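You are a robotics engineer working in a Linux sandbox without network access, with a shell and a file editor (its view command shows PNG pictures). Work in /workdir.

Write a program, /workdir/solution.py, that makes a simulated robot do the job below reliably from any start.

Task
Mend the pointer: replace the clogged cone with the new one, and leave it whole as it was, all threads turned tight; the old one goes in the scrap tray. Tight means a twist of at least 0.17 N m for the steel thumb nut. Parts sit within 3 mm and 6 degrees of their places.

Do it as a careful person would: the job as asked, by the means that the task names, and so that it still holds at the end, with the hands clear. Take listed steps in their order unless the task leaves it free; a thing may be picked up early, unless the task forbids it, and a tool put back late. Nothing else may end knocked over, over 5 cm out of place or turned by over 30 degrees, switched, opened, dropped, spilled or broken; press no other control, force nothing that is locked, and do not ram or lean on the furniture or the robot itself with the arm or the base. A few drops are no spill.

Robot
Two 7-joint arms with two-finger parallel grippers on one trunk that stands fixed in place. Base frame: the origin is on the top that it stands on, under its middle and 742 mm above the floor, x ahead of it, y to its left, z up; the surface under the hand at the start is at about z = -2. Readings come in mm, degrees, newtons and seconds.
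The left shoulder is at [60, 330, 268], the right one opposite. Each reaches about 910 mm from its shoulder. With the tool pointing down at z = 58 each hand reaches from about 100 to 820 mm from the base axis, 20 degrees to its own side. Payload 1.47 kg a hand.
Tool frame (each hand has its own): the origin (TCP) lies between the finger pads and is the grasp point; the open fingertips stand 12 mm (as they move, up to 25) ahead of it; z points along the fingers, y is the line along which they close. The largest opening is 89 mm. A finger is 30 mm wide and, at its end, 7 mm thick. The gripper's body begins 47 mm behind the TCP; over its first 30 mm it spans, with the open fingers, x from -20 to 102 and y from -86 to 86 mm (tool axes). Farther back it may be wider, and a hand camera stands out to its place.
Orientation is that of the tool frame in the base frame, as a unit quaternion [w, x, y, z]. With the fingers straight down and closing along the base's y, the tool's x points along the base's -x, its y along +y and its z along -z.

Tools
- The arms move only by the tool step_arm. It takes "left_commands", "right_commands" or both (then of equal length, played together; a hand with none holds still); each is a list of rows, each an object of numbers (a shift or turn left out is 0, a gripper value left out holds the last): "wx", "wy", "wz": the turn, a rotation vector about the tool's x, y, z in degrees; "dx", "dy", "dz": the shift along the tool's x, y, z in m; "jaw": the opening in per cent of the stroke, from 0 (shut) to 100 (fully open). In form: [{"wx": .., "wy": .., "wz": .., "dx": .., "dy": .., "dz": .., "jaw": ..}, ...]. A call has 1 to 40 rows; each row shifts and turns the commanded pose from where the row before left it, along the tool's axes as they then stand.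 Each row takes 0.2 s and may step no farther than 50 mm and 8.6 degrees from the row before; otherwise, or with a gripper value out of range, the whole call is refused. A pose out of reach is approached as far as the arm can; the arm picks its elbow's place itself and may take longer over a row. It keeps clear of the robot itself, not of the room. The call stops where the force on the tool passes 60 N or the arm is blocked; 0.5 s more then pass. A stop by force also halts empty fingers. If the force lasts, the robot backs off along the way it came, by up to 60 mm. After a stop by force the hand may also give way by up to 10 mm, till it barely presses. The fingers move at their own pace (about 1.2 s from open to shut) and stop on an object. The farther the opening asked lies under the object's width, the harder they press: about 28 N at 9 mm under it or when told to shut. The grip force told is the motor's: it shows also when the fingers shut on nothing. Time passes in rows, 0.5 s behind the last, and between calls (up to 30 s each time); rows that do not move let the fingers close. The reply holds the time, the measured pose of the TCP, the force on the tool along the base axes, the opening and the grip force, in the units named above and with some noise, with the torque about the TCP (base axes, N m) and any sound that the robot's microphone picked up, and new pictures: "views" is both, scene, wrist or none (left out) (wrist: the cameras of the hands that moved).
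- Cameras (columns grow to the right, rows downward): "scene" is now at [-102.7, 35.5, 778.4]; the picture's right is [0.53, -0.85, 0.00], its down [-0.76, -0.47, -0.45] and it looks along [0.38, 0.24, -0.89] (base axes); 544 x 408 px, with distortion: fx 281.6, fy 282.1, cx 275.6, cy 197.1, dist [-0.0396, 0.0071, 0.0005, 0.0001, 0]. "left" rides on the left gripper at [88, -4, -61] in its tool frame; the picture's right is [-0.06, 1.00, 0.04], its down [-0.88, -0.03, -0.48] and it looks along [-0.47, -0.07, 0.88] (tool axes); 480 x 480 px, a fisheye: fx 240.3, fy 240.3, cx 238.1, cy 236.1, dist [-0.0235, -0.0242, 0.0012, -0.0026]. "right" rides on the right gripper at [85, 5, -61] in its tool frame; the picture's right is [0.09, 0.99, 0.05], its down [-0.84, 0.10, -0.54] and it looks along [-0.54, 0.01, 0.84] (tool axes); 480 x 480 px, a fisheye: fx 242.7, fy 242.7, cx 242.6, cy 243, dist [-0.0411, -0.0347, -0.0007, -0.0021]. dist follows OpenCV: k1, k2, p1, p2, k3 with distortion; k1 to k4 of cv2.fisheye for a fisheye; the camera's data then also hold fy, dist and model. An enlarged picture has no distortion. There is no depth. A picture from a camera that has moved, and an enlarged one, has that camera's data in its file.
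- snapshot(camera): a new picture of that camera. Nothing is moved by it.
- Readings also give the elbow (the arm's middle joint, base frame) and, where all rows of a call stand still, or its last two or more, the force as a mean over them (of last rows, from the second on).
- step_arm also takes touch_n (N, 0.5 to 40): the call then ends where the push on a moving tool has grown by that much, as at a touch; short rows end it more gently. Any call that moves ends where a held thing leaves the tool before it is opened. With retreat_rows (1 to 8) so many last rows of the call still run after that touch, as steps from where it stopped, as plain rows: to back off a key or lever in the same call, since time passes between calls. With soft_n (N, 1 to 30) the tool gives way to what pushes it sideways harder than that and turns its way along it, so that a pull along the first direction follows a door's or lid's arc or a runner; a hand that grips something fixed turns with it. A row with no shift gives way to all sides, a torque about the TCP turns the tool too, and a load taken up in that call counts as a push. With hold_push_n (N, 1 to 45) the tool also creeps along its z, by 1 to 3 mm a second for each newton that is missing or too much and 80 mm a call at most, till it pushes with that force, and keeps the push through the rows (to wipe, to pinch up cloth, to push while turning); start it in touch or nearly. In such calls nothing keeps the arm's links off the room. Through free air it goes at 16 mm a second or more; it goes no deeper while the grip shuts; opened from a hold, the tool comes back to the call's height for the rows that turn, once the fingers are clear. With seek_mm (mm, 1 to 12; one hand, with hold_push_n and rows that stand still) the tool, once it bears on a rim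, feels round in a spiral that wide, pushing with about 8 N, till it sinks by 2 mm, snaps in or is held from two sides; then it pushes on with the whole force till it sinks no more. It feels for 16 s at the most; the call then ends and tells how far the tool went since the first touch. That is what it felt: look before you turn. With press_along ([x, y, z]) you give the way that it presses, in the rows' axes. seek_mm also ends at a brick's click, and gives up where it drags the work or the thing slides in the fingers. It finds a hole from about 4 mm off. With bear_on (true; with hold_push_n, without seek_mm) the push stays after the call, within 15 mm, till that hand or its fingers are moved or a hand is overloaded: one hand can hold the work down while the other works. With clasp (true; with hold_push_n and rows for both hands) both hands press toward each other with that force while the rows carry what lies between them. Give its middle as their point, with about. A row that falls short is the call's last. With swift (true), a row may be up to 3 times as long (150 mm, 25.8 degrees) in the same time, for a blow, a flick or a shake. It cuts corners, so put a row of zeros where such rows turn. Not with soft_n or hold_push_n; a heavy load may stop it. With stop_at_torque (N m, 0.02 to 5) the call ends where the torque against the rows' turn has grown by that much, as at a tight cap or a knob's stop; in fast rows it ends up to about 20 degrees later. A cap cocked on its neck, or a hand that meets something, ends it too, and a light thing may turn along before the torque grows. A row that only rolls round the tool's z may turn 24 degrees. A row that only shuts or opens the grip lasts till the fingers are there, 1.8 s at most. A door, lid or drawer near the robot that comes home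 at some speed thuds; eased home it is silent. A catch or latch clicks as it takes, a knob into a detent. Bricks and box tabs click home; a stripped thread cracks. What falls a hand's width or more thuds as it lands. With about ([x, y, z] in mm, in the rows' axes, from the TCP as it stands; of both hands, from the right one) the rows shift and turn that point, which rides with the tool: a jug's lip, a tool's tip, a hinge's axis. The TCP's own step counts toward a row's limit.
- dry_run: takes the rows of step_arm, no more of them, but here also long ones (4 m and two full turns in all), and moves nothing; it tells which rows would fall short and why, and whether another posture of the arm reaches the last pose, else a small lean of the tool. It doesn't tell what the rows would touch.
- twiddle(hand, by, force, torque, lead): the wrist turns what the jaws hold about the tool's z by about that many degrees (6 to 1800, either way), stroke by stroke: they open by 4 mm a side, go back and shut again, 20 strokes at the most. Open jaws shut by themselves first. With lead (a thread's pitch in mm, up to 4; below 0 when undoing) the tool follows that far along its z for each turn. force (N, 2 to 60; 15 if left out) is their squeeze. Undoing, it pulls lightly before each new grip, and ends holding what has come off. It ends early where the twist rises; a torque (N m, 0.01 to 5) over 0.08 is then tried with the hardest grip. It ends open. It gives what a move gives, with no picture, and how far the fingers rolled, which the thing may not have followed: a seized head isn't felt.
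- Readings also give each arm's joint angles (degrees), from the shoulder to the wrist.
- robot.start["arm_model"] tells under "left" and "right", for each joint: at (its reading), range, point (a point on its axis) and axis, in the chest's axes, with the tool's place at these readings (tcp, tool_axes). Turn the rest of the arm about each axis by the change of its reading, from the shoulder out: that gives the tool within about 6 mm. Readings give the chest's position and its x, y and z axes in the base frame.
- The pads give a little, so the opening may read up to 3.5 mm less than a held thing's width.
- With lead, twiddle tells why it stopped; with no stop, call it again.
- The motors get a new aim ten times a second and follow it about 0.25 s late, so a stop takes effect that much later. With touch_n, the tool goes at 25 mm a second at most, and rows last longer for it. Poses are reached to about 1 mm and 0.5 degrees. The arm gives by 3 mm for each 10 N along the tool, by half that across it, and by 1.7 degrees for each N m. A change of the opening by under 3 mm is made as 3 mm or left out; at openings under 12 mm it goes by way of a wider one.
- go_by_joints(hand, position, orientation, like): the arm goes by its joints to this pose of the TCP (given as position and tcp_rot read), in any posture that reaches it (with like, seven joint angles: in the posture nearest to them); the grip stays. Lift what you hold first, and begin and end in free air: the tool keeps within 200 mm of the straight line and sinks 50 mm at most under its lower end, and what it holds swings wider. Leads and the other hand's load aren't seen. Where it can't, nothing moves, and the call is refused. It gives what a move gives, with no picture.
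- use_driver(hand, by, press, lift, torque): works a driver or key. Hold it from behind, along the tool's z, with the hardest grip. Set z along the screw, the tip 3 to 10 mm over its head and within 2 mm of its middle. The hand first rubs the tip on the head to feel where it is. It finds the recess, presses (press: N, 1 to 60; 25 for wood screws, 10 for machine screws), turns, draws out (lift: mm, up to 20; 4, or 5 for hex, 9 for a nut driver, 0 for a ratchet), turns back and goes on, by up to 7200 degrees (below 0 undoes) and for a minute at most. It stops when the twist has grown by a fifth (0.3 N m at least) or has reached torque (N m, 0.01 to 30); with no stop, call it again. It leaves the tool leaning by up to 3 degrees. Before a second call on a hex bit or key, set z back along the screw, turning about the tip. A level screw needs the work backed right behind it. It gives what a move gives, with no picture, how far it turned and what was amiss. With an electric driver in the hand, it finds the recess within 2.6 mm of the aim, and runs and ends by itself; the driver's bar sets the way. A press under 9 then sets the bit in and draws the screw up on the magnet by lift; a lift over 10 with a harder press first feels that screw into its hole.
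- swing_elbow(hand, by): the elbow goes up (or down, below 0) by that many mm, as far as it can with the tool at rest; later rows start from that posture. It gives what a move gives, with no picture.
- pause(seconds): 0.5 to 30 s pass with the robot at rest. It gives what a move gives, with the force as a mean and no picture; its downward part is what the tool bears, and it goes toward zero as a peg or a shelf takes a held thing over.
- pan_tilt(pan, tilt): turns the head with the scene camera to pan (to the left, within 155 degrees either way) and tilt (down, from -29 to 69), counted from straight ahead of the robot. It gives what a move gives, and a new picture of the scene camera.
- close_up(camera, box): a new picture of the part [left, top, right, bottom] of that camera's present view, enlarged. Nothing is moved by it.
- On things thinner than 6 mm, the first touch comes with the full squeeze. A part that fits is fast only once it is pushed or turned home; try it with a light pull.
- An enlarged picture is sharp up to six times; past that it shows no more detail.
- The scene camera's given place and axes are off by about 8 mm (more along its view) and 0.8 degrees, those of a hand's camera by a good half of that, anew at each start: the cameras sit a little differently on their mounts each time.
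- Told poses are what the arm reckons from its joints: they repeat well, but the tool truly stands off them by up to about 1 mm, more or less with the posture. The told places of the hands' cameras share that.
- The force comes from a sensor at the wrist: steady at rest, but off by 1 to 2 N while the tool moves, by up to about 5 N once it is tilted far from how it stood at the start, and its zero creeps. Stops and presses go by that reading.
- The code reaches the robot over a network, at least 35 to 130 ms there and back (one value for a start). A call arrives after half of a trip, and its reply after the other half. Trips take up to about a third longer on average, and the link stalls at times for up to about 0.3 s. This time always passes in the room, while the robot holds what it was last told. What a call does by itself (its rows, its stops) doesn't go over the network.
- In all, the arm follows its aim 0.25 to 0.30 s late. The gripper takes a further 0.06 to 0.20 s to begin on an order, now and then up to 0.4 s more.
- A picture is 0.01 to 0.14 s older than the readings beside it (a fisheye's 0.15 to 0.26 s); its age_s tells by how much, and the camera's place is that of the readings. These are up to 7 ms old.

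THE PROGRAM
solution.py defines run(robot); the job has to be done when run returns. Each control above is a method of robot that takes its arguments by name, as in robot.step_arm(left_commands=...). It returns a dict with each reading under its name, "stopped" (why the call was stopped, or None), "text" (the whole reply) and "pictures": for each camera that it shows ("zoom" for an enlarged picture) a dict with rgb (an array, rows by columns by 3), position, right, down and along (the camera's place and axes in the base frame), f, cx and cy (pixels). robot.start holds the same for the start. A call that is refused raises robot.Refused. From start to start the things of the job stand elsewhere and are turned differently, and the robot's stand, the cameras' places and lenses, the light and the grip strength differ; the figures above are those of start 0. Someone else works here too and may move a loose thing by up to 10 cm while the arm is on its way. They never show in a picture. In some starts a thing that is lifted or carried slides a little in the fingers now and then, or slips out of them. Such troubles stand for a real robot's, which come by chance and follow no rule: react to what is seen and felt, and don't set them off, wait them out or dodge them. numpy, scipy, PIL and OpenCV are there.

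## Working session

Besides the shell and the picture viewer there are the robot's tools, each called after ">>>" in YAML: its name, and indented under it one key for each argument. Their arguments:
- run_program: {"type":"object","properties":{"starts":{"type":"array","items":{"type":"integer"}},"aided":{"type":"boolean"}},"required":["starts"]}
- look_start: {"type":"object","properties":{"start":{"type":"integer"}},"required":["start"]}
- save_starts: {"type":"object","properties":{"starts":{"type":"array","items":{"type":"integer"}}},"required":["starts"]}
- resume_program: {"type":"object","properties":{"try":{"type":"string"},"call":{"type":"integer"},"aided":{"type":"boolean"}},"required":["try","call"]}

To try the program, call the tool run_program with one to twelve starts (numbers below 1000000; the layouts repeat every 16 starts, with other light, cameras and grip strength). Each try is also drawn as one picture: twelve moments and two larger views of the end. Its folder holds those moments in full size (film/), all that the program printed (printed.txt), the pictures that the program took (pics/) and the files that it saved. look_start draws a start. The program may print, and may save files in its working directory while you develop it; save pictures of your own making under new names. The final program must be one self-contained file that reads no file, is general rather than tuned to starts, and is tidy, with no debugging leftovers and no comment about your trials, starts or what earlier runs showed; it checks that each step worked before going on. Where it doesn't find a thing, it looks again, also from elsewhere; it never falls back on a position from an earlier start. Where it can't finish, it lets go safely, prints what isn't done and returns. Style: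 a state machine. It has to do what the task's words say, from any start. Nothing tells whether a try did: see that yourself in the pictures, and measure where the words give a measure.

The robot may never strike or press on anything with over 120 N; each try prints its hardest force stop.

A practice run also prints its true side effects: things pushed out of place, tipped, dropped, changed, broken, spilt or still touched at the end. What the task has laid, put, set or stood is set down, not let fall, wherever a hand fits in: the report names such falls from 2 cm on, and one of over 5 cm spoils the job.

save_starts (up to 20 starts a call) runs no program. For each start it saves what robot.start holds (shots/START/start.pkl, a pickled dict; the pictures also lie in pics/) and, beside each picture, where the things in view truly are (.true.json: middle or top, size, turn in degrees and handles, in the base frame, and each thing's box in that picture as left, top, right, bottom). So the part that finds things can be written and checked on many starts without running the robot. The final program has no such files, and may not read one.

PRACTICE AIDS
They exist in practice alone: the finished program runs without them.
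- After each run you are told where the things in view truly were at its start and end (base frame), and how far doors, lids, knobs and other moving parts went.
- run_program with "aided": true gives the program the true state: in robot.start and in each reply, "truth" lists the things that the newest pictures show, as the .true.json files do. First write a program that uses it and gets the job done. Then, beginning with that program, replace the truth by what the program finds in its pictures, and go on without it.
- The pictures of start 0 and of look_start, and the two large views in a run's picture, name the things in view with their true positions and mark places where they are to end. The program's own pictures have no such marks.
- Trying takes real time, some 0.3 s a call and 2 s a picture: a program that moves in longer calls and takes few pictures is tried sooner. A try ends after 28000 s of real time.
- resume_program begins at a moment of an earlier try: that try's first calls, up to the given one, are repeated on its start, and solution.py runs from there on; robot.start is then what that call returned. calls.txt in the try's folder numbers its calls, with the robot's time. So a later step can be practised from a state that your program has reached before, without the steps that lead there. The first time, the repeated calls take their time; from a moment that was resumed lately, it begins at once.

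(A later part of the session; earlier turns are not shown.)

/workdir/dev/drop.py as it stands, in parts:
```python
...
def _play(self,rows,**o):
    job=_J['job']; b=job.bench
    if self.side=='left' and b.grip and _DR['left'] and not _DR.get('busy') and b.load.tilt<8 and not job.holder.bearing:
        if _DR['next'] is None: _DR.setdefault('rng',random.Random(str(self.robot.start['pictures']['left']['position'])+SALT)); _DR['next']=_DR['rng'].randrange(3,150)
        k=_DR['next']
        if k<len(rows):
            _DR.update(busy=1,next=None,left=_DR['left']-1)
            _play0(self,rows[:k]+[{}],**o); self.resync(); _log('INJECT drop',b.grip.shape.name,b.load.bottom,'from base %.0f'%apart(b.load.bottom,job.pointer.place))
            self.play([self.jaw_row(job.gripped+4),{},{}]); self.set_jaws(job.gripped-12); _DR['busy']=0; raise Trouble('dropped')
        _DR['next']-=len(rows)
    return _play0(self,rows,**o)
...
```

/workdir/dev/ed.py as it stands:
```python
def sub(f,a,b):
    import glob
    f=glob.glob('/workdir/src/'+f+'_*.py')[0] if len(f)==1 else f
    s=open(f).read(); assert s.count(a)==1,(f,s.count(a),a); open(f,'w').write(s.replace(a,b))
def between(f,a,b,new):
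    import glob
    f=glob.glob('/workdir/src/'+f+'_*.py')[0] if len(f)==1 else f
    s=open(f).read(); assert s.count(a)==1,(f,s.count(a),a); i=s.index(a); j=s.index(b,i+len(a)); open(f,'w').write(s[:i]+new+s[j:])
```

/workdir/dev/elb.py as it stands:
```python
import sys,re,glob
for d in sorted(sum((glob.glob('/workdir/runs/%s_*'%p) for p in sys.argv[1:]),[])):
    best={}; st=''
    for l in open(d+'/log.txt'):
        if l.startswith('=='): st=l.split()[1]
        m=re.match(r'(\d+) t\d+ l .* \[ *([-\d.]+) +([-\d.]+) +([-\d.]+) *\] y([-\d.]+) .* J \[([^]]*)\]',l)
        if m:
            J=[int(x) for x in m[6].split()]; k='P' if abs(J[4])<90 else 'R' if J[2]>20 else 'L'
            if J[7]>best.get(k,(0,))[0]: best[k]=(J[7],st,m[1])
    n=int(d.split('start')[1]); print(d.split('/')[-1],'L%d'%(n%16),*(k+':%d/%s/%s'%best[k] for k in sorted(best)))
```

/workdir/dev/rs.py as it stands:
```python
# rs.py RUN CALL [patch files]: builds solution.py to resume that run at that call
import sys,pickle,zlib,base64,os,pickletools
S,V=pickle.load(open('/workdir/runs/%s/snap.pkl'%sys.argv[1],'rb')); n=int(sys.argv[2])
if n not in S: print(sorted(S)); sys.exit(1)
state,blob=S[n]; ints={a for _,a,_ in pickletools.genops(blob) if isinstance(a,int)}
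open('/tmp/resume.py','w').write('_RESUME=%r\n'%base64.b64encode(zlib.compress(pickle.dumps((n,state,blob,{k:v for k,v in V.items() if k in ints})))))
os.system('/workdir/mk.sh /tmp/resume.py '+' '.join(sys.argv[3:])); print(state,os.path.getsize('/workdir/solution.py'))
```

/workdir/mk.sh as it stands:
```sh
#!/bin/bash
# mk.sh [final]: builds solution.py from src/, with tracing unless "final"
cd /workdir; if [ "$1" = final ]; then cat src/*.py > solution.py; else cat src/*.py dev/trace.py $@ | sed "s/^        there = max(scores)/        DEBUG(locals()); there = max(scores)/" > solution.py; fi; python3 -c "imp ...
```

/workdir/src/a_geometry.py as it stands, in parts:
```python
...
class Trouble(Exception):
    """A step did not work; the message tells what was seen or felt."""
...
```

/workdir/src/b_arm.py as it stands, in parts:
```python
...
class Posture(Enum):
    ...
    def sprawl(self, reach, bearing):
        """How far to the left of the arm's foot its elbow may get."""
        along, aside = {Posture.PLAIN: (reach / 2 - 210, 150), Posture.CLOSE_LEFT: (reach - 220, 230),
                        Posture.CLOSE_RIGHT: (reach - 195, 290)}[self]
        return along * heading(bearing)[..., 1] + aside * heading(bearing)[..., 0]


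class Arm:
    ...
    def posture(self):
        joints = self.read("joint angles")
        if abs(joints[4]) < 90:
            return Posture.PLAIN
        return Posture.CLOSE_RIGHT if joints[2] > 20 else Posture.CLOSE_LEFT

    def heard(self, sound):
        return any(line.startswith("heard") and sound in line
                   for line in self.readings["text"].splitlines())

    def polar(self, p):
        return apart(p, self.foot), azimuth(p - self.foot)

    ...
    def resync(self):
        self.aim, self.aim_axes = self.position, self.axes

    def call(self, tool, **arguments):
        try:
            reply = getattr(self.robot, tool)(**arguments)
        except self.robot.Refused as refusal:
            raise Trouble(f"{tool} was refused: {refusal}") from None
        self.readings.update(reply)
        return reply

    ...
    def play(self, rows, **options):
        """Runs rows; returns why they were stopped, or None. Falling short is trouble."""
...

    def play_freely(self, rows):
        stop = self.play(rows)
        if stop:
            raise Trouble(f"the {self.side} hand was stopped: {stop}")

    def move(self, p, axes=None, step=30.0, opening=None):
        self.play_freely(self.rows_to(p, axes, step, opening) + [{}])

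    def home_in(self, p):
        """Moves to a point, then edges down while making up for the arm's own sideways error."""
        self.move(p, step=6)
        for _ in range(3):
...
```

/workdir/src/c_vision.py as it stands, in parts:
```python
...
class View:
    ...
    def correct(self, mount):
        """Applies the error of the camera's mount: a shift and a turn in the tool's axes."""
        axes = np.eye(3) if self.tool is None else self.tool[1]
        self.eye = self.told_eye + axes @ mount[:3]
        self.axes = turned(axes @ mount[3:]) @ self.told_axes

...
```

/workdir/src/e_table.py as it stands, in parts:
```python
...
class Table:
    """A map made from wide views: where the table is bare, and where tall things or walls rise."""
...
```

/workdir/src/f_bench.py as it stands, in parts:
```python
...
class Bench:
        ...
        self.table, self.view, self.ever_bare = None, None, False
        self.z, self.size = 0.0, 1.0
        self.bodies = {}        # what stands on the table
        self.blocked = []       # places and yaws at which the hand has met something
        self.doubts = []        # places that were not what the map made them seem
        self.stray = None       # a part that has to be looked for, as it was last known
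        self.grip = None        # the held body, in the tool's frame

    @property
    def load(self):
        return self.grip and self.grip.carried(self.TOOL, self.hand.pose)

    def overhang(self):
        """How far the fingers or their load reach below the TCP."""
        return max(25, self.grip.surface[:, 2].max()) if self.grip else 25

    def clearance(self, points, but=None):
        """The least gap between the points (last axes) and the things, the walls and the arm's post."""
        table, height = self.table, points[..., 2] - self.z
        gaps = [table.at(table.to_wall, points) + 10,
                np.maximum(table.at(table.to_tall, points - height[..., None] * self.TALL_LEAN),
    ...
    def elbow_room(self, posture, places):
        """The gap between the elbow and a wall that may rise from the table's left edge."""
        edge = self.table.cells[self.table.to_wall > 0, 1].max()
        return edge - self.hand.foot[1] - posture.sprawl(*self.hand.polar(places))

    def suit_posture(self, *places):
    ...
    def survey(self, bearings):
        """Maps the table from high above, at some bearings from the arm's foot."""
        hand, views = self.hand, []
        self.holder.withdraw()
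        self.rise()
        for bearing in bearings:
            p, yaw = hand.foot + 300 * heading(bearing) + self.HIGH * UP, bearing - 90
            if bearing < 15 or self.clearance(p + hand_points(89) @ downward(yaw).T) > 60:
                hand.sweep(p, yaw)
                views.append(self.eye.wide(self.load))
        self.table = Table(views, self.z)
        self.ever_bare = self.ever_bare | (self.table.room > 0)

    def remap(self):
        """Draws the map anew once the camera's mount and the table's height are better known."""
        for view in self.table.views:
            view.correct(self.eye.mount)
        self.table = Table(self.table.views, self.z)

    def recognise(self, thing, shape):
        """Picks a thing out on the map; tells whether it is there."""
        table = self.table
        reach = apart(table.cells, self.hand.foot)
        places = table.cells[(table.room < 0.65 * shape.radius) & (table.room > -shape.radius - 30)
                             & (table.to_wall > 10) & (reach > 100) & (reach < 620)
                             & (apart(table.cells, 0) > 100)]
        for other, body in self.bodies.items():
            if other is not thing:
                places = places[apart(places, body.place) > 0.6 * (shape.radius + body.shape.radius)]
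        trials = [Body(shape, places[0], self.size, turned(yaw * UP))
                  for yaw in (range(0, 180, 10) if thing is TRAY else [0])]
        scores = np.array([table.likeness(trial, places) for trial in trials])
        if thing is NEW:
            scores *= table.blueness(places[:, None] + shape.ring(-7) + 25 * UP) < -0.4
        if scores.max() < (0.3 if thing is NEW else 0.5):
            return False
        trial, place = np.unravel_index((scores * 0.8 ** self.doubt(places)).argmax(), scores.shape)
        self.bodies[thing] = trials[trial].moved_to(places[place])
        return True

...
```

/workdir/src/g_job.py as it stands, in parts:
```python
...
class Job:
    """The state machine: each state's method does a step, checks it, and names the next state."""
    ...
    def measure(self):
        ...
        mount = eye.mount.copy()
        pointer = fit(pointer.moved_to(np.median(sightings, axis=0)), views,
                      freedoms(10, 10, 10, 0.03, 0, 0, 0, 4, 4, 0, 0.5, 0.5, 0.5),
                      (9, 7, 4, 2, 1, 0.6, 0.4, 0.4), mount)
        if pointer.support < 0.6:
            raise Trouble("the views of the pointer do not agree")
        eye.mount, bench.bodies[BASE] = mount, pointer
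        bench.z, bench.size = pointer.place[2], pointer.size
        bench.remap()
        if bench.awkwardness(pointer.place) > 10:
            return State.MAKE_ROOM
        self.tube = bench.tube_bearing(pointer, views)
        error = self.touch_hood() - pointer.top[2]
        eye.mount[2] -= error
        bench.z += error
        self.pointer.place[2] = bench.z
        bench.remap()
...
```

```bash
cd /workdir && python3 - <<'E'
exec(open('dev/ed.py').read())
sub('b','''        self.resync()

    def read(''','''        self.wall = np.inf      # the y of a wall to the arm's left
        self.resync()

    def read(''')
between('b','    def play_freely(','    def move(','''    def play_freely(self, rows):
        """Runs rows that should meet nothing. An elbow that drifts toward the wall is raised."""
        while rows:
            if self.elbow_gap < 130:
                self.call("swing_elbow", hand=self.side, by=25)
            count = int(np.clip((self.elbow_gap - 80) / 6, 5, 40))
            stop, rows = self.play(rows[:count]), rows[count:]
            if stop:
                raise Trouble(f"the {self.side} hand was stopped: {stop}")

''')
sub('b','''    def heard(''','''    @property
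    def elbow_gap(self):
        return self.wall - self.read("elbow")[1]

    def heard(''')
sub('f','''        """The gap between the elbow and a wall that may rise from the table's left edge."""
        edge = self.table.cells[self.table.to_wall > 0, 1].max()
        return edge - self.hand.foot[1] - posture.sprawl(*self.hand.polar(places))
''','''        """The gap that a posture is likely to leave between the elbow and the wall."""
        return self.hand.wall - self.hand.foot[1] - posture.sprawl(*self.hand.polar(places))
''')
sub('f','''        self.table = Table(views, self.z)
        self.ever_bare = self.ever_bare | (self.table.room > 0)
''','''        self.table = table = Table(views, self.z)
        self.ever_bare = self.ever_bare | (table.room > 0)
        hand.wall = max(table.cells[self.ever_bare, 1].max(), hand.foot[1] + 250)
''')
E
grep -n "table" src/f_bench.py | head -5; ./mk.sh
```

```text
48:    LOW, HIGH = 40.0, 335.0         # over the small things, and over everything on the table
57:        self.table, self.view, self.ever_bare = None, None, False
59:        self.bodies = {}        # what stands on the table
75:        table, height = self.table, points[..., 2] - self.z
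76:        gaps = [table.at(table.to_wall, points) + 10,
1970 solution.py
```

```bash
cd /workdir && python3 - <<'E'
exec(open('dev/ed.py').read())
between('f','''        self.table = table = Table(views, self.z)''','    def recognise(','''        self.draw_map(views)

    def draw_map(self, views):
        """Draws the map with the camera's mount and the table's height as they are known by now."""
        for view in views:
            view.correct(self.eye.mount)
        self.table = Table(views, self.z)
        bare = self.table.room > 0
        self.ever_bare = self.ever_bare | bare
        self.hand.wall = max(self.table.cells[bare, 1].max(), self.hand.foot[1] + 250)

''')
s=open('src/g_job.py').read(); assert s.count('bench.remap()')==2
open('src/g_job.py','w').write(s.replace('bench.remap()','bench.draw_map(bench.table.views)'))
E
sed -n 1,110p src/c_vision.py; cat > /tmp/p.py <<'E'
def _patch(job):
    job.holder.arm.wall=np.inf; job.bench.draw_map(job.bench.table.views)
E
python3 dev/rs.py 063_start168 466 /tmp/p.py
```

```text
# ---------------------------------------------------------------- pictures

class View:
    """A picture with its camera; tool is the pose of the hand that carries the camera."""

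    def __init__(self, picture, tool=None):
        self.picture, self.tool = picture, tool
        self.told_eye = np.array(picture["position"], float)
        self.told_axes = np.stack([picture[k] for k in ("right", "down", "along")], 1)
        self.correct(np.zeros(6))
        self.tones = np.log(cv2.GaussianBlur(np.float32(picture["rgb"]), (0, 0), 0.8) + 25)
        self.clear = np.zeros(self.tones.shape[:2], np.uint8)
        self.clear[3:-3, 3:-3] = 1
        if picture.get("model") == "fisheye":
            rows, columns = np.indices(self.clear.shape)
            rim = 0.47 * min(self.clear.shape)
            self.clear[np.hypot(columns - picture["cx"], rows - picture["cy"]) > rim] = 0
        self.fields = {}

    def correct(self, mount):
        """Applies the error of the camera's mount: a shift and a turn in the tool's axes."""
        axes = np.eye(3) if self.tool is None else self.tool[1]
        self.eye = self.told_eye + axes @ mount[:3]
        self.axes = turned(axes @ mount[3:]) @ self.told_axes

    def project(self, points):
        x, y, z = np.moveaxis((points - self.eye) @ self.axes, -1, 0)
        picture = self.picture
        k = picture.get("dist")
        if picture.get("model") == "fisheye":
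            r = np.hypot(x, y) + 1e-9
            angle = np.minimum(np.arctan2(r, z), 1.3)
            gain = angle * np.polyval([k[3], k[2], k[1], k[0], 1], angle ** 2) / r
        else:
            gain = 1 / np.maximum(z, 1)
            if k is not None:
                gain = gain * np.polyval([k[1], k[0], 1], np.minimum((x * x + y * y) * gain ** 2, 3))
        return np.stack([picture["f"] * x * gain + picture["cx"],
                         picture.get("fy", picture["f"]) * y * gain + picture["cy"]], -1) - 0.5

    def pixels_per_mm(self, point):
        return self.picture["f"] / np.linalg.norm(point - self.eye)

    def hide(self, corners):
        """Marks what lies behind a convex body as unseen."""
        outline = cv2.convexHull(np.int32(np.clip(self.project(corners), -2e4, 2e4)))
        cv2.fillConvexPoly(self.clear, outline, 0)

    def pick(self, image, pixels):
        """The image's values at the nearest pixels; the border stands for all outside."""
        height, width = self.clear.shape
        columns = np.clip(pixels[..., 0] + 0.5, 0, width - 1).astype(int)
        rows = np.clip(pixels[..., 1] + 0.5, 0, height - 1).astype(int)
        return image[rows, columns]

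    def sees(self, points):
        return self.pick(self.clear, self.project(points)) > 0

    @cached_property
    def blue(self):
        """Blue against red."""
        return np.log(cv2.GaussianBlur(np.float32(self.picture["rgb"]), (0, 0), 1) + 6) @ [-1, 0, 1]

    @cached_property
    def level(self):
        """The blue that parts the table from grey things."""
        values = self.blue[self.clear > 0]
        level = np.percentile(values, [20, 90]).mean()
        for _ in range(4):
            grey, table = np.median(values[values < level]), np.median(values[values >= level])
            level = (grey + table) / 2
        return 0.4 * grey + 0.6 * table

    @cached_property
    def bare(self):
        """The pixels that show the bare table."""
        return ndimage.binary_opening((self.blue > self.level) & (self.clear > 0), iterations=1)

    def normals(self, points, tangents):
        along = self.project(points + 0.1 * tangents) - self.project(points)
        along /= np.linalg.norm(along, axis=-1, keepdims=True) + 1e-9
        return along[..., ::-1] * [1, -1]

    def field(self, slack):
        """Edge directions as doubled angles, of size near 1 within slack pixels of any edge."""
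        slack = max(0.5, round(2 * slack) / 2)
        if slack not in self.fields:
            smooth = cv2.GaussianBlur(self.tones, (0, 0), 0.6 * slack)
            gradient = (cv2.Sobel(smooth, -1, 1, 0) + 1j * cv2.Sobel(smooth, -1, 0, 1)) / 8
            floor = (0.035 / np.hypot(0.6 * slack, 1.2)) ** 2
            self.fields[slack] = (gradient ** 2).sum(2) / ((np.abs(gradient) ** 2).sum(2) + floor)
        return self.fields[slack]

    def agreement(self, points, tangents, shifts, slack_mm):
        """For each shift of an outline: how well it lies on edges (0 to 1), and the share seen."""
        normals = self.normals(points, tangents)
        pixels = self.project(points + shifts[:, None])
        field = self.field(slack_mm * self.pixels_per_mm(points.mean(0)))
        seen = self.pick(self.clear, pixels)
        match = (self.pick(field, pixels) * (normals[:, 0] - 1j * normals[:, 1]) ** 2).real
        return (match * seen).mean(1), seen.mean(1)

    def edges_near(self, points, tangents, reach):
        """The picture's edges within reach pixels of an outline: pixels, normals, which exist."""
        pixels, normals = self.project(points), self.normals(points, tangents)
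        steps = np.arange(-np.ceil(reach) - 1, np.ceil(reach) + 1.1, 0.5)
        line = pixels[:, None] + steps[:, None] * normals[:, None]
        beside = (normals[:, ::-1] * [1, -1])[:, None]
        tones = sum(cv2.remap(self.tones, np.float32(line + k * beside), None, cv2.INTER_CUBIC,
1974 solution.py
plan 2713765
```

>>> resume_program:
  try: "063_start168"
  call: 466
  aided: true

```text
start 168: the program ran to its end; ended at 1182 s after 191 calls; force stops 1, the hardest at 60 N; side effects: none; picture: runs/067_start168/film.png
truly, at the start (base frame, mm): new cone middle [165.0, 199.0, 7.0], turned -40.0 degrees; pointer hood middle [260.0, 39.0, 56.0], turned -106.0 degrees; scrap tray top [214.0, -116.0, -4.0], turned -118.0 degrees; leaflet middle [504.0, -16.0, 131.0], turned -93.0 degrees; tone block middle [293.0, -208.0, 3.0], turned -81.0 degrees; tone block middle [393.0, -336.0, 3.0], turned 21.0 degrees; pointer base middle [260.0, 39.0, 34.0], turned -106.0 degrees; scrap tray middle [214.0, -116.0, 6.0], turned -118.0 degrees; tone block middle [218.0, -241.0, 3.0], turned -122.0 degrees
truly, at the end (base frame, mm): new cone middle [468.0, 131.0, 9.0], turned 76.0 degrees; clamp collar middle [246.0, 17.0, 27.0], turned -150.0 degrees; steel thumb nut middle [320.0, 270.0, 0.0], turned 148.0 degrees; pointer hood middle [376.0, -19.0, 18.0], turned 133.0 degrees; clogged cone middle [215.0, -119.0, 11.0], turned -125.0 degrees; scrap tray top [214.0, -116.0, -4.0], turned -118.0 degrees; pointer base middle [245.0, 17.0, 34.0], turned -116.0 degrees; leaflet middle [591.0, -19.0, 131.0], turned -97.0 degrees; scrap tray middle [214.0, -116.0, 6.0], turned -118.0 degrees; tone block middle [293.0, -208.0, 3.0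], turned -81.0 degrees; tone block middle [218.0, -241.0, 3.0], turned -122.0 degrees; tone block middle [393.0, -336.0, 3.0], turned 21.0 degrees; tone block middle [307.0, -446.0, 3.0], turned 155.0 degrees; tone scale frame middle [200.0, -459.0, -1.0], turned -103.0 degrees
FETCH: the hood is not seen at its place
SET_ON: the pointer is not seen at its place
SET_ON: the pointer is not seen at its place
SET_ON: the pointer is not seen at its place
SET_ON: the left hand cannot reach its aim
SET_ON: the left hand cannot reach its aim
SET_ON: the left hand cannot reach its aim
SET_ON: the left hand cannot reach its aim
SET_ON: the left hand cannot reach its aim
SET_ON: the left hand cannot reach its aim
SET_ON: the left hand cannot reach its aim
GIVE_UP: the hood did not come down where it should
Not done: the hood on; the hood pressed home; the last look.
```

```bash
cd /workdir && dev/l 067_start168 . 45 150; sed -n '464,470p' runs/067_start168/calls.txt; sed -n '1,3p;464,468p' runs/063_start168/calls.txt; wc -l runs/06[37]_start168/calls.txt
```

```text
== plan 466
== fetch 466
467 t817 l sweep/glide [473.4 -30.1 170. ] y-199.8 F [ 0. -0.2 -0.1] T-0.01 w69.6 
 TRUE new cone [372.0, 126.0, 9.0] 82.0 100 [-15.0, 33.0]
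 TRUE clamp collar [259.0, 42.0, 27.0] -139.0 0 [20.0, 34.0]
 TRUE steel thumb nut [320.0, 270.0, 0.0] 148.0 0 [-8.0, 7.0]
 TRUE pointer hood [410.0, 353.0, 36.0] 26.0 0 [-8.0, 79.0]
 TRUE clogged cone [215.0, -119.0, 11.0] -125.0 0 [-4.0, 26.0]
 TRUE leaflet [591.0, -22.0, 131.0] -97.0 0 [-8.0, 270.0]
 TRUE pointer base [260.0, 42.0, 34.0] -106.0 0 [-8.0, 77.0]
 TRUE scrap tray [214.0, -116.0, 6.0] -118.0 0 [-8.0, 20.0]
 468 fit look_at hood [368.59 289.47 -7.41] d [0.07 0.03 0. ] size 0.968 tilt 0.0 sup 0.04 agree 0.02
!! TROUBLE the hood is not seen at its place
== recover 468
469 t818 l recover [473.5 -30.2 170.1] y-199.8 F [-0.3 -0.3 -0.4] T-0.01 w69.6 
470 t819 l recover/set_jaws [473.5 -30.2 170. ] y-199.8 F [-0.1 -0.2 -0.3] T-0.01 w75.6 
471 t820 l recover/move [473.5 -30.2 170.1] y-199.8 F [ 0. -0.2 -0.3] T-0.01 w75.6 
== plan 471
== find 471
472 t823 l sweep/glide [530.2 98.2 162.1] y-138.3 F [-0.1 -0.4 -0.4] T-0.01 w69.6 
474 t826 l sweep/glide [512.7 196. 156.9] y-197.7 F [ 0.1 -0.5 -0.3] T-0.01 w69.6 
 examine hood [356.52 280.44 -7.41] NO score 0.30 sup 0.16 pres 0.00 red 0 tilt 90 alt 0.25/90
476 t829 l sweep/glide [295.1 104. 340.4] y-170.9 F [ 0.1 -0.2 -0.3] T0.00 w69.6 
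478 t831 l sweep/glide [414.6 203.8 338.2] y-127.9 F [-0.1 -0.4 -0.1] T-0.01 w70.0 
480 t833 l sweep/glide [395.5 225. 336.7] y-120.1 F [ 0. -0.3 -0.4] T0.00 w69.6 
482 t835 l sweep/glide [407.1 389.3 336.2] y-84.6 F [ 0.1 -0.5 -0.5] T0.01 w69.6 
484 t838 l sweep/glide [401.6 349.4 188.4] y-70.3 F [-0.1 -0.3 -0.3] T0.00 w69.6 
485 t840 l sweep/glide [390.9 351.5 148.5] y-69.1 F [ 0.1 -0.3 -0.4] T0.00 w69.6 
487 t843 l sweep/glide [384. 351.8 148.9] y-147.5 F [ 0. -0.2 -0.4] T0.01 w70.0 
 examine hood [410. 355. -7.41] [409.77 353.37 29.8 ] toward 0 score 1.83 sup 0.88 pres 0.93 red 0 tilt 0 alt 0.57/90
== plan 488
== fetch 488
489 t846 l sweep/glide [418.6 352.9 147.9] y-97.4 F [ 0. -0.4 -0.4] T0.00 w69.6 
 490 fit look_at hood [409.7 353.31 -7.41] d [-0.08 -0.07 0. ] size 0.968 tilt 0.0 sup 0.99 agree 0.95
491 t850 l sweep/glide [415.2 352.6 147.5] y-10.0 F [ 0. -0.3 -0.4] T0.00 w69.6 
 492 fit look_at hood [409.54 353.27 -7.41] d [-0.16 -0.04 0. ] size 0.968 tilt 0.0 sup 0.99 agree 0.93
493 t851 l straddle/move [413.3 352.9 111.8] y-10.1 F [ 0.1 -0.3 -0.4] T0.00 w69.6 
 494 fit look_at hood [409.62 353.4 -7.41] d [0.08 0.13 0. ] size 0.968 tilt 0.0 sup 0.95 agree 0.94
495 t852 l straddle/move [412.8 353.2 102.2] y-10.1 F [ 0. -0.3 -0.2] T0.01 w69.6 
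496 t855 l straddle/feel_to [413.3 353.1 62. ] y-10.1 F [ 0. -0.1 -0.3] T0.00 w69.6 
497 t856 l shut_on/set_jaws [413.2 353.1 62.1] y-10.1 F [ 0. -0.3 0.1] T0.00 w51.1 
 TRUE pointer hood [410.0, 354.0, 36.0] 26.0 0 [-8.0, 79.0]
 498 fit clasp hood [409.78 353.91 -7.41] d [0.11 0.18 0. ] size 0.972 tilt 0.0 sup 0.94 agree 0.91
== plan 498
== set_on 498
464 810.6 s close_up
465 813.9 s step_arm
466 814.0 s close_up
467 816.6 s step_arm
468 816.7 s close_up
469 817.8 s step_arm
470 819.0 s step_arm
1 1.2 s step_arm
2 2.8 s step_arm
3 4.2 s go_by_joints
464 815.7 s close_up
465 818.9 s step_arm
466 819.0 s close_up
467 822.1 s step_arm
468 822.1 s close_up
  523 runs/063_start168/calls.txt
  657 runs/067_start168/calls.txt
 1180 total
```

View /workdir/runs/067_start168/film.png

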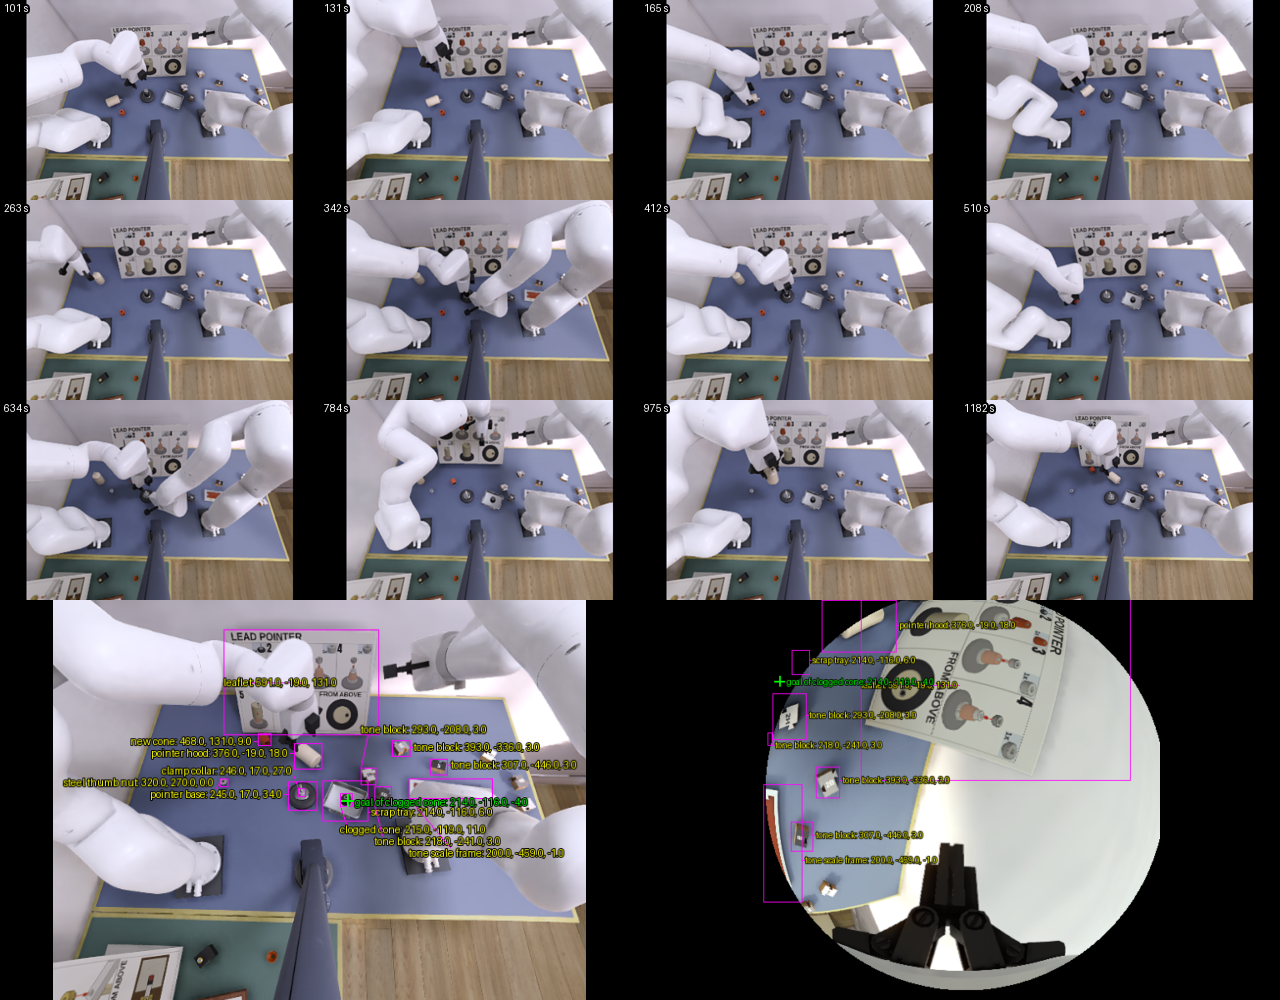

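```bash
cd /workdir && cat > dev/wound.py <<'E'
# parks the hood twisted once, so that it has to be fetched with the wrist far round
_wy0=Job.wished_yaw; _W={'n':0}
def _wy(self):
    y=_wy0(self)
    if y is not None and not _W['n'] and job_layout_hint(self): _W['n']=1; return y+WOUND
    return y
def job_layout_hint(job): return job.hand.wall<640
WOUND=-200
Job.wished_yaw=_wy
E
./mk.sh dev/wound.py
```

```text
1980 solution.py
```

>>> run_program:
  starts: [184,176,183,186,188,189,187,177]
  aided: true

```text
start 184: the simulator could not run this start; take another

start 176: the simulator could not run this start; take another

start 183: the simulator could not run this start; take another

start 186: the simulator could not run this start; take another

start 188: the simulator could not run this start; take another

start 189: the simulator could not run this start; take another

start 187: the simulator could not run this start; take another

start 177: the simulator could not run this start; take another
```

```bash
cd /workdir; ls runs | tail -12; df -h /workdir /tmp | cat; du -sh runs; free -g; ls -la solution.py
```

```text
064_start168
065_start135
066_start141
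067_start168
068_start176
068_start177
068_start183
068_start184
068_start186
068_start187
068_start188
068_start189
Filesystem      Size  Used Avail Use% Mounted on
/dev/vda        252G  9.5G   72G  12% /
/dev/vda        252G  9.5G   72G  12% /
8.0G	runs
               total        used        free      shared  buff/cache   available
Mem:               3           0           3           0           0           3
Swap:              0           0           0
-rw-r--r-- 1 agent agent 95087 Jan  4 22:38 solution.py
```

```bash
cd /workdir && ls -laR runs/068_start184 runs/068_start177 | head -30; cat runs/068_start184/printed.txt 2>/dev/null | head
```

```text
runs/068_start177:
total 120
drwxr-xr-x   4 agent agent  4096 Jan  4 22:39 .
drwxr-xr-x 202 agent agent  4096 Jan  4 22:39 ..
drwxr-xr-x   2 agent agent  4096 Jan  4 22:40 .link
-rw-r--r--   1 agent agent  8108 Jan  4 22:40 log.txt
drwxr-xr-x   2 agent agent  4096 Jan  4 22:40 pics
-rw-r--r--   1 agent agent     0 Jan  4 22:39 printed.txt
-rw-r--r--   1 agent agent 95087 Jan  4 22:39 solution.py

runs/068_start177/.link:
total 584
drwxr-xr-x 2 agent agent 4096 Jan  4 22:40 .
drwxr-xr-x 4 agent agent 4096 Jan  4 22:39 ..
-rw-r--r-- 1 agent agent 4382 Jan  1  1970 answer0
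-rw-r--r-- 1 agent agent 3006 Jan  1  1970 answer1
-rw-r--r-- 1 agent agent 3584 Jan  1  1970 answer10
-rw-r--r-- 1 agent agent 1975 Jan  1  1970 answer11
-rw-r--r-- 1 agent agent 3453 Jan  1  1970 answer12
-rw-r--r-- 1 agent agent 1836 Jan  1  1970 answer13
-rw-r--r-- 1 agent agent 3453 Jan  1  1970 answer14
-rw-r--r-- 1 agent agent 3321 Jan  1  1970 answer15
-rw-r--r-- 1 agent agent 3321 Jan  1  1970 answer16
-rw-r--r-- 1 agent agent 3614 Jan  1  1970 answer17
-rw-r--r-- 1 agent agent 3600 Jan  1  1970 answer18
-rw-r--r-- 1 agent agent 3592 Jan  1  1970 answer19
-rw-r--r-- 1 agent agent 2871 Jan  1  1970 answer2
-rw-r--r-- 1 agent agent 2055 Jan  1  1970 answer20
-rw-r--r-- 1 agent agent 3586 Jan  1  1970 answer21
-rw-r--r-- 1 agent agent 2055 Jan  1  1970 answer22
```

>>> run_program:
  starts: [200]
  aided: true

```text
start 200: the program ran to its end; ended at 815 s after 478 calls; force stops 1, the hardest at 72 N; side effects: none; picture: runs/069_start200/film.png
truly, at the start (base frame, mm): new cone middle [165.0, 199.0, 7.0], turned -40.0 degrees; pointer hood middle [260.0, 38.0, 56.0], turned -106.0 degrees; scrap tray top [214.0, -116.0, -4.0], turned -118.0 degrees; leaflet middle [504.0, -16.0, 131.0], turned -93.0 degrees; tone block middle [292.0, -208.0, 3.0], turned -81.0 degrees; tone block middle [393.0, -336.0, 3.0], turned 21.0 degrees; scrap tray middle [214.0, -116.0, 6.0], turned -118.0 degrees; tone block middle [218.0, -241.0, 3.0], turned -122.0 degrees; pointer base middle [260.0, 38.0, 34.0], turned -106.0 degrees; tone block middle [307.0, -447.0, 3.0], turned 155.0 degrees
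truly, at the end (base frame, mm): new cone middle [282.0, 46.0, 35.0], turned -71.0 degrees; pointer hood middle [282.0, 46.0, 56.0], turned -105.0 degrees; clogged cone middle [216.0, -115.0, 11.0], turned -126.0 degrees; scrap tray top [214.0, -117.0, -4.0], turned -118.0 degrees; scrap tray middle [214.0, -117.0, 6.0], turned -118.0 degrees; pointer base middle [282.0, 46.0, 34.0], turned -124.0 degrees; tone block middle [292.0, -208.0, 3.0], turned -81.0 degrees; tone block middle [218.0, -241.0, 3.0], turned -122.0 degrees; leaflet middle [504.0, -16.0, 131.0], turned -93.0 degrees; tone block middle [393.0, -336.0, 3.0], turned 21.0 degrees; tone block middle [307.0, -447.0, 3.0], turned 155.0 degrees; tone scale frame middle [199.0, -459.0, -1.0], turned -103.0 degrees
TIGHTEN: the nut takes only 0.18 N m
The nut is tightened with 0.29 N m.
The pointer is mended, and the clogged cone is in the scrap tray.
```

```bash
cd /workdir && python3 dev/elb.py 069; grep -c swing_elbow runs/069_start200/calls.txt; dev/l 069_start200 '== tighten' 110 130 'fit|collar|cone'
```

```text
069_start200 L8 L:438/park/183 P:463/fetch/418
1
== tighten 252
253 t472 l rise/move [262.7 40.1 147.4] y-154.9 F [-0.3 0.1 -0.2] T-0.01 w37.5 
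254 t473 l sweep/glide [261.7 40.7 147.2] y-155.3 F [-0.1 0. 0. ] T0.00 w69.7 
256 t475 r go/take_posture [199.1 -74.4 209.4] y-28.2 F [-0.3 0.2 0.1] T-0.05 w0.0 
258 t477 r apply/move [208.9 -7.2 154. ] y-48.3 F [-0.3 0. -0.3] T-0.02 w0.0 
259 t479 r apply/move [215.7 0. 68.4] y-48.4 F [-0.6 0.1 -0.3] T-0.05 w0.0 
260 t481 r apply/feel_to [223.9 5.7 38. ] y-48.3 F [-0.4 -0.1 -0.3] T-0.03 w0.0 
261 t483 r hold_base/apply [228.4 9.7 37.7] y-48.4 F [-0.6 -0.2 0.1] T-0.02 w0.0 
262 t485 r apply/feel_to [228.7 10.3 32.6] y-48.5 F [ 0.1 -0.2 0.4] T0.00 w0.0 TOUCH
 TRUE steel thumb nut [264.0, 41.0, 78.0] 131.0 0 [71.0, 85.0]
 TRUE pointer base [264.0, 41.0, 34.0] -108.0 0 [-8.0, 76.0]
263 t489 r hold_base/apply [228.9 11.6 31.8] y-48.8 F [-0.9 -3. 33. ] T-0.11 w0.0 
 TRUE steel thumb nut [265.0, 43.0, 78.0] 131.0 0 [71.0, 86.0]
 TRUE pointer base [265.0, 43.0, 34.0] -108.0 0 [-8.0, 77.0]
264 t490 l sweep/glide [261.5 39.8 147.3] y-138.4 F [-0.3 0.3 0. ] T0.00 w41.6 
 HOLD [228.9 11.6 31.8] F [-1.2 -3.5 33.2] Jr [ 27 5 42 158 -137 35 69]
266 t492 l straddle/move [264.3 43.3 130.6] y-138.4 F [-0.5 0.2 0.1] T-0.01 w41.6 
 HOLD [228.9 11.6 31.8] F [-0.8 -2.9 32.1] Jr [ 27 5 42 158 -137 35 69]
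268 t493 l straddle/move [263.6 43.3 121.1] y-138.4 F [0.1 0.2 0.2] T-0.01 w41.6 
 HOLD [228.9 11.6 31.8] F [-1.5 -3.9 33.8] Jr [ 27 5 42 158 -137 35 69]
269 t495 l straddle/feel_to [263.6 43.1 100.3] y-138.4 F [-0.2 0.3 0.4] T0.00 w41.6 
 HOLD [228.9 11.6 31.8] F [-1.1 -3.1 32.7] Jr [ 27 5 42 158 -137 35 69]
270 t498 l tighten [264.2 43.7 100.7] y-93.6 F [0.8 1.9 0.9] T-0.02 w23.2 
 HOLD [228.7 12. 31.9] F [-1.2 -3.9 33.8] Jr [ 27 5 42 158 -137 35 70]
 TRUE steel thumb nut [264.0, 43.0, 78.0] 131.0 0 [71.0, 86.0]
 TRUE pointer base [264.0, 43.0, 34.0] -108.0 0 [-8.0, 77.0]
271 t500 l tighten [264.4 43.3 100.4] y-183.7 F [0.1 2.1 2.3] T0.01 w23.2 
 HOLD [227.9 12.5 31.8] F [-1.5 -2. 32.5] Jr [ 27 5 42 158 -137 35 70]
 TRUE steel thumb nut [264.0, 43.0, 78.0] 41.0 0 [70.0, 85.0]
 TRUE pointer base [264.0, 44.0, 34.0] -109.0 0 [-8.0, 77.0]
272 t503 l tighten [264.4 43. 100.9] y-93.6 F [1.6 0.3 2.4] T-0.01 w23.2 
 HOLD [228.9 13.1 32. ] F [-0.4 -0.9 31.3] Jr [ 27 6 42 158 -137 35 70]
 TRUE steel thumb nut [265.0, 44.0, 78.0] 41.0 0 [70.0, 85.0]
 TRUE pointer base [265.0, 44.0, 34.0] -109.0 0 [-8.0, 77.0]
273 t504 l tighten [263.4 42.9 100.7] y-184.0 F [-0.2 2.1 4.2] T-0.01 w23.2 
 HOLD [228.7 12.3 32. ] F [-1.1 -2.4 33.2] Jr [ 27 6 42 158 -137 35 70]
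 TRUE steel thumb nut [265.0, 43.0, 78.0] -49.0 0 [70.0, 85.0]
 TRUE pointer base [265.0, 43.0, 34.0] -109.0 0 [-8.0, 77.0]
274 t507 l tighten [264.4 42.6 100.4] y-93.5 F [ 0.7 -0.2 0.4] T0.00 w23.2 
 HOLD [228.6 13.2 32.1] F [ 0.8 0.7 27.9] Jr [ 27 6 42 158 -137 35 70]
 TRUE steel thumb nut [265.0, 44.0, 78.0] -49.0 0 [70.0, 85.0]
 TRUE pointer base [265.0, 44.0, 34.0] -109.0 0 [-8.0, 77.0]
275 t509 l tighten [263.4 43.8 99.8] y-183.8 F [-1.2 3.8 4.5] T0.01 w23.2 
 HOLD [228.7 13.1 32. ] F [-1.1 -0.7 31.8] Jr [ 27 6 42 158 -137 35 69]
 TRUE steel thumb nut [265.0, 44.0, 77.0] -139.0 0 [70.0, 85.0]
276 t512 l tighten [264.3 43. 99.5] y-93.6 F [2.8 0.3 0. ] T0.00 w23.2 
 HOLD [228.3 13. 32.1] F [-2. -1.7 31.7] Jr [ 27 6 42 158 -137 35 70]
 TRUE steel thumb nut [264.0, 44.0, 77.0] -139.0 0 [70.0, 85.0]
 TRUE pointer base [265.0, 44.0, 34.0] -110.0 0 [-8.0, 77.0]
277 t514 l tighten [264.1 43.5 99.2] y-183.6 F [0.4 0.5 0. ] T-0.02 w23.2 
 HOLD [228.6 12.9 32. ] F [-0.3 -0.4 29.9] Jr [ 27 6 42 158 -137 35 70]
 TRUE steel thumb nut [265.0, 44.0, 77.0] 131.0 0 [70.0, 84.0]
278 t517 l tighten [264.8 42.9 99.9] y-93.7 F [1.8 0.3 0.5] T0.00 w23.2 
 HOLD [228.7 13.1 32.1] F [-0.5 -1. 30.6] Jr [ 27 6 42 158 -137 35 70]
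279 t518 l tighten [264.2 43.4 99.6] y-183.9 F [0.9 1.3 2.7] T0.00 w23.2 
 HOLD [228.6 12.9 32. ] F [-1.7 -2.3 33. ] Jr [ 27 6 42 158 -137 35 69]
 TRUE steel thumb nut [265.0, 43.0, 77.0] 41.0 0 [69.0, 84.0]
 TRUE pointer base [265.0, 43.0, 34.0] -110.0 0 [-8.0, 77.0]
280 t522 l tighten [264.7 42.9 99.2] y-93.6 F [1.6 0.5 0.6] T-0.01 w23.2 
 HOLD [228.3 13.3 32. ] F [-1.9 0.1 31.3] Jr [ 27 6 42 158 -137 35 70]
 TRUE steel thumb nut [265.0, 44.0, 77.0] 41.0 0 [69.0, 84.0]
 TRUE pointer base [265.0, 44.0, 34.0] -110.0 0 [-8.0, 77.0]
281 t524 l tighten [264.2 43.1 98.9] y-183.7 F [0.1 1. 2.3] T0.00 w23.2 
 HOLD [228.4 12.5 32. ] F [-0.7 -1.7 30.9] Jr [ 27 6 42 158 -137 35 70]
 TRUE steel thumb nut [265.0, 43.0, 76.0] -49.0 0 [69.0, 84.0]
 TRUE pointer base [265.0, 43.0, 34.0] -111.0 0 [-8.0, 77.0]
282 t527 l tighten [264.6 42.8 99. ] y-93.6 F [1.9 0.8 1. ] T-0.01 w23.2 
 HOLD [227.9 13.1 31.9] F [-1.8 -0.3 31.6] Jr [ 27 6 42 158 -137 35 69]
 TRUE steel thumb nut [265.0, 44.0, 76.0] -49.0 0 [69.0, 84.0]
 TRUE pointer base [265.0, 44.0, 34.0] -111.0 0 [-8.0, 77.0]
283 t528 l tighten [264.2 43.3 98.6] y-183.9 F [0.7 0.8 2.3] T-0.02 w23.2 
 HOLD [228.4 12.6 31.9] F [-1.7 -2. 32.6] Jr [ 27 6 42 158 -137 35 69]
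 TRUE steel thumb nut [265.0, 43.0, 76.0] -139.0 0 [69.0, 84.0]
 TRUE pointer base [266.0, 43.0, 34.0] -111.0 0 [-8.0, 77.0]
284 t532 l tighten [264.7 42.5 98.3] y-93.5 F [2.3 0.6 0. ] T0.00 w23.2 
 HOLD [228. 13.2 31.9] F [-2.4 -0.7 32.8] Jr [ 27 6 42 158 -137 35 70]
 TRUE steel thumb nut [265.0, 44.0, 76.0] -138.0 0 [69.0, 84.0]
 TRUE pointer base [265.0, 44.0, 34.0] -111.0 0 [-8.0, 77.0]
285 t533 l tighten [263.5 43.4 98.1] y-183.9 F [0.3 3. 3.2] T0.00 w23.2 
 HOLD [228.1 12.9 31.9] F [-1.8 -1.3 32. ] Jr [ 27 6 42 158 -137 35 69]
 TRUE steel thumb nut [265.0, 43.0, 76.0] 131.0 0 [68.0, 83.0]
286 t536 l tighten [264.5 42.7 98.1] y-93.6 F [ 2.7 -0.2 0.4] T0.00 w23.2 
 HOLD [227.9 13.1 32. ] F [-1.1 0.1 29.7] Jr [ 27 6 42 158 -137 35 70]
 TRUE steel thumb nut [265.0, 44.0, 76.0] 131.0 0 [68.0, 83.0]
287 t538 l tighten [264.1 43. 97.8] y-183.8 F [1.1 1.1 3. ] T0.01 w23.2 
 HOLD [228.1 12.7 32. ] F [-3.3 -4.5 36.2] Jr [ 27 6 42 158 -137 35 69]
 TRUE steel thumb nut [265.0, 43.0, 76.0] 41.0 0 [68.0, 83.0]
 TRUE pointer base [266.0, 43.0, 34.0] -111.0 0 [-8.0, 77.0]
288 t541 l tighten [264.7 42.5 97.7] y-93.7 F [3.3 0.6 0.1] T0.00 w23.2 
 HOLD [228. 13.2 32. ] F [-3. -2.6 34.6] Jr [ 27 6 42 158 -137 35 70]
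 TRUE steel thumb nut [265.0, 44.0, 76.0] 41.0 0 [68.0, 83.0]
 TRUE pointer base [265.0, 44.0, 34.0] -111.0 0 [-8.0, 77.0]
289 t542 l tighten [264.2 42.9 97.3] y-183.6 F [0.3 1. 2.4] T0.00 w23.2 
 HOLD [228.2 12.5 32. ] F [-2.6 -3.4 34.3] Jr [ 27 6 42 158 -137 35 69]
 TRUE steel thumb nut [266.0, 43.0, 75.0] -49.0 0 [68.0, 83.0]
 TRUE pointer base [266.0, 43.0, 34.0] -111.0 0 [-8.0, 77.0]
290 t545 l tighten [265. 42.7 97.1] y-93.8 F [2.6 0.2 0. ] T-0.01 w23.2 
 HOLD [227.7 13.3 32. ] F [-2.6 -1.6 32.9] Jr [ 27 6 42 158 -137 35 70]
 TRUE steel thumb nut [265.0, 44.0, 75.0] -49.0 0 [68.0, 83.0]
 TRUE pointer base [265.0, 44.0, 34.0] -111.0 0 [-8.0, 77.0]
291 t547 l tighten [264.6 42.8 96.7] y-183.9 F [1.7 1.2 2.2] T0.00 w23.2 
 HOLD [228.1 12.5 31.9] F [-3. -3.8 35.3] Jr [ 27 6 42 158 -137 35 70]
 TRUE steel thumb nut [266.0, 43.0, 75.0] -139.0 0 [67.0, 82.0]
 TRUE pointer base [266.0, 43.0, 34.0] -111.0 0 [-8.0, 77.0]
292 t550 l tighten [265. 42.7 96.4] y-93.6 F [3.6 1.1 0.2] T0.00 w23.2 
 HOLD [227.9 13. 31.8] F [-4.1 -4.1 37.5] Jr [ 27 6 42 158 -137 35 69]
 TRUE steel thumb nut [265.0, 44.0, 75.0] -139.0 0 [68.0, 82.0]
 TRUE pointer base [266.0, 44.0, 34.0] -111.0 0 [-8.0, 77.0]
293 t551 l tighten [264.4 43.2 96.2] y-184.0 F [1.2 0.4 0.3] T-0.02 w23.2 
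 HOLD [228. 12.6 31.9] F [-1.7 -2.2 32.4] Jr [ 27 6 42 158 -137 35 69]
```

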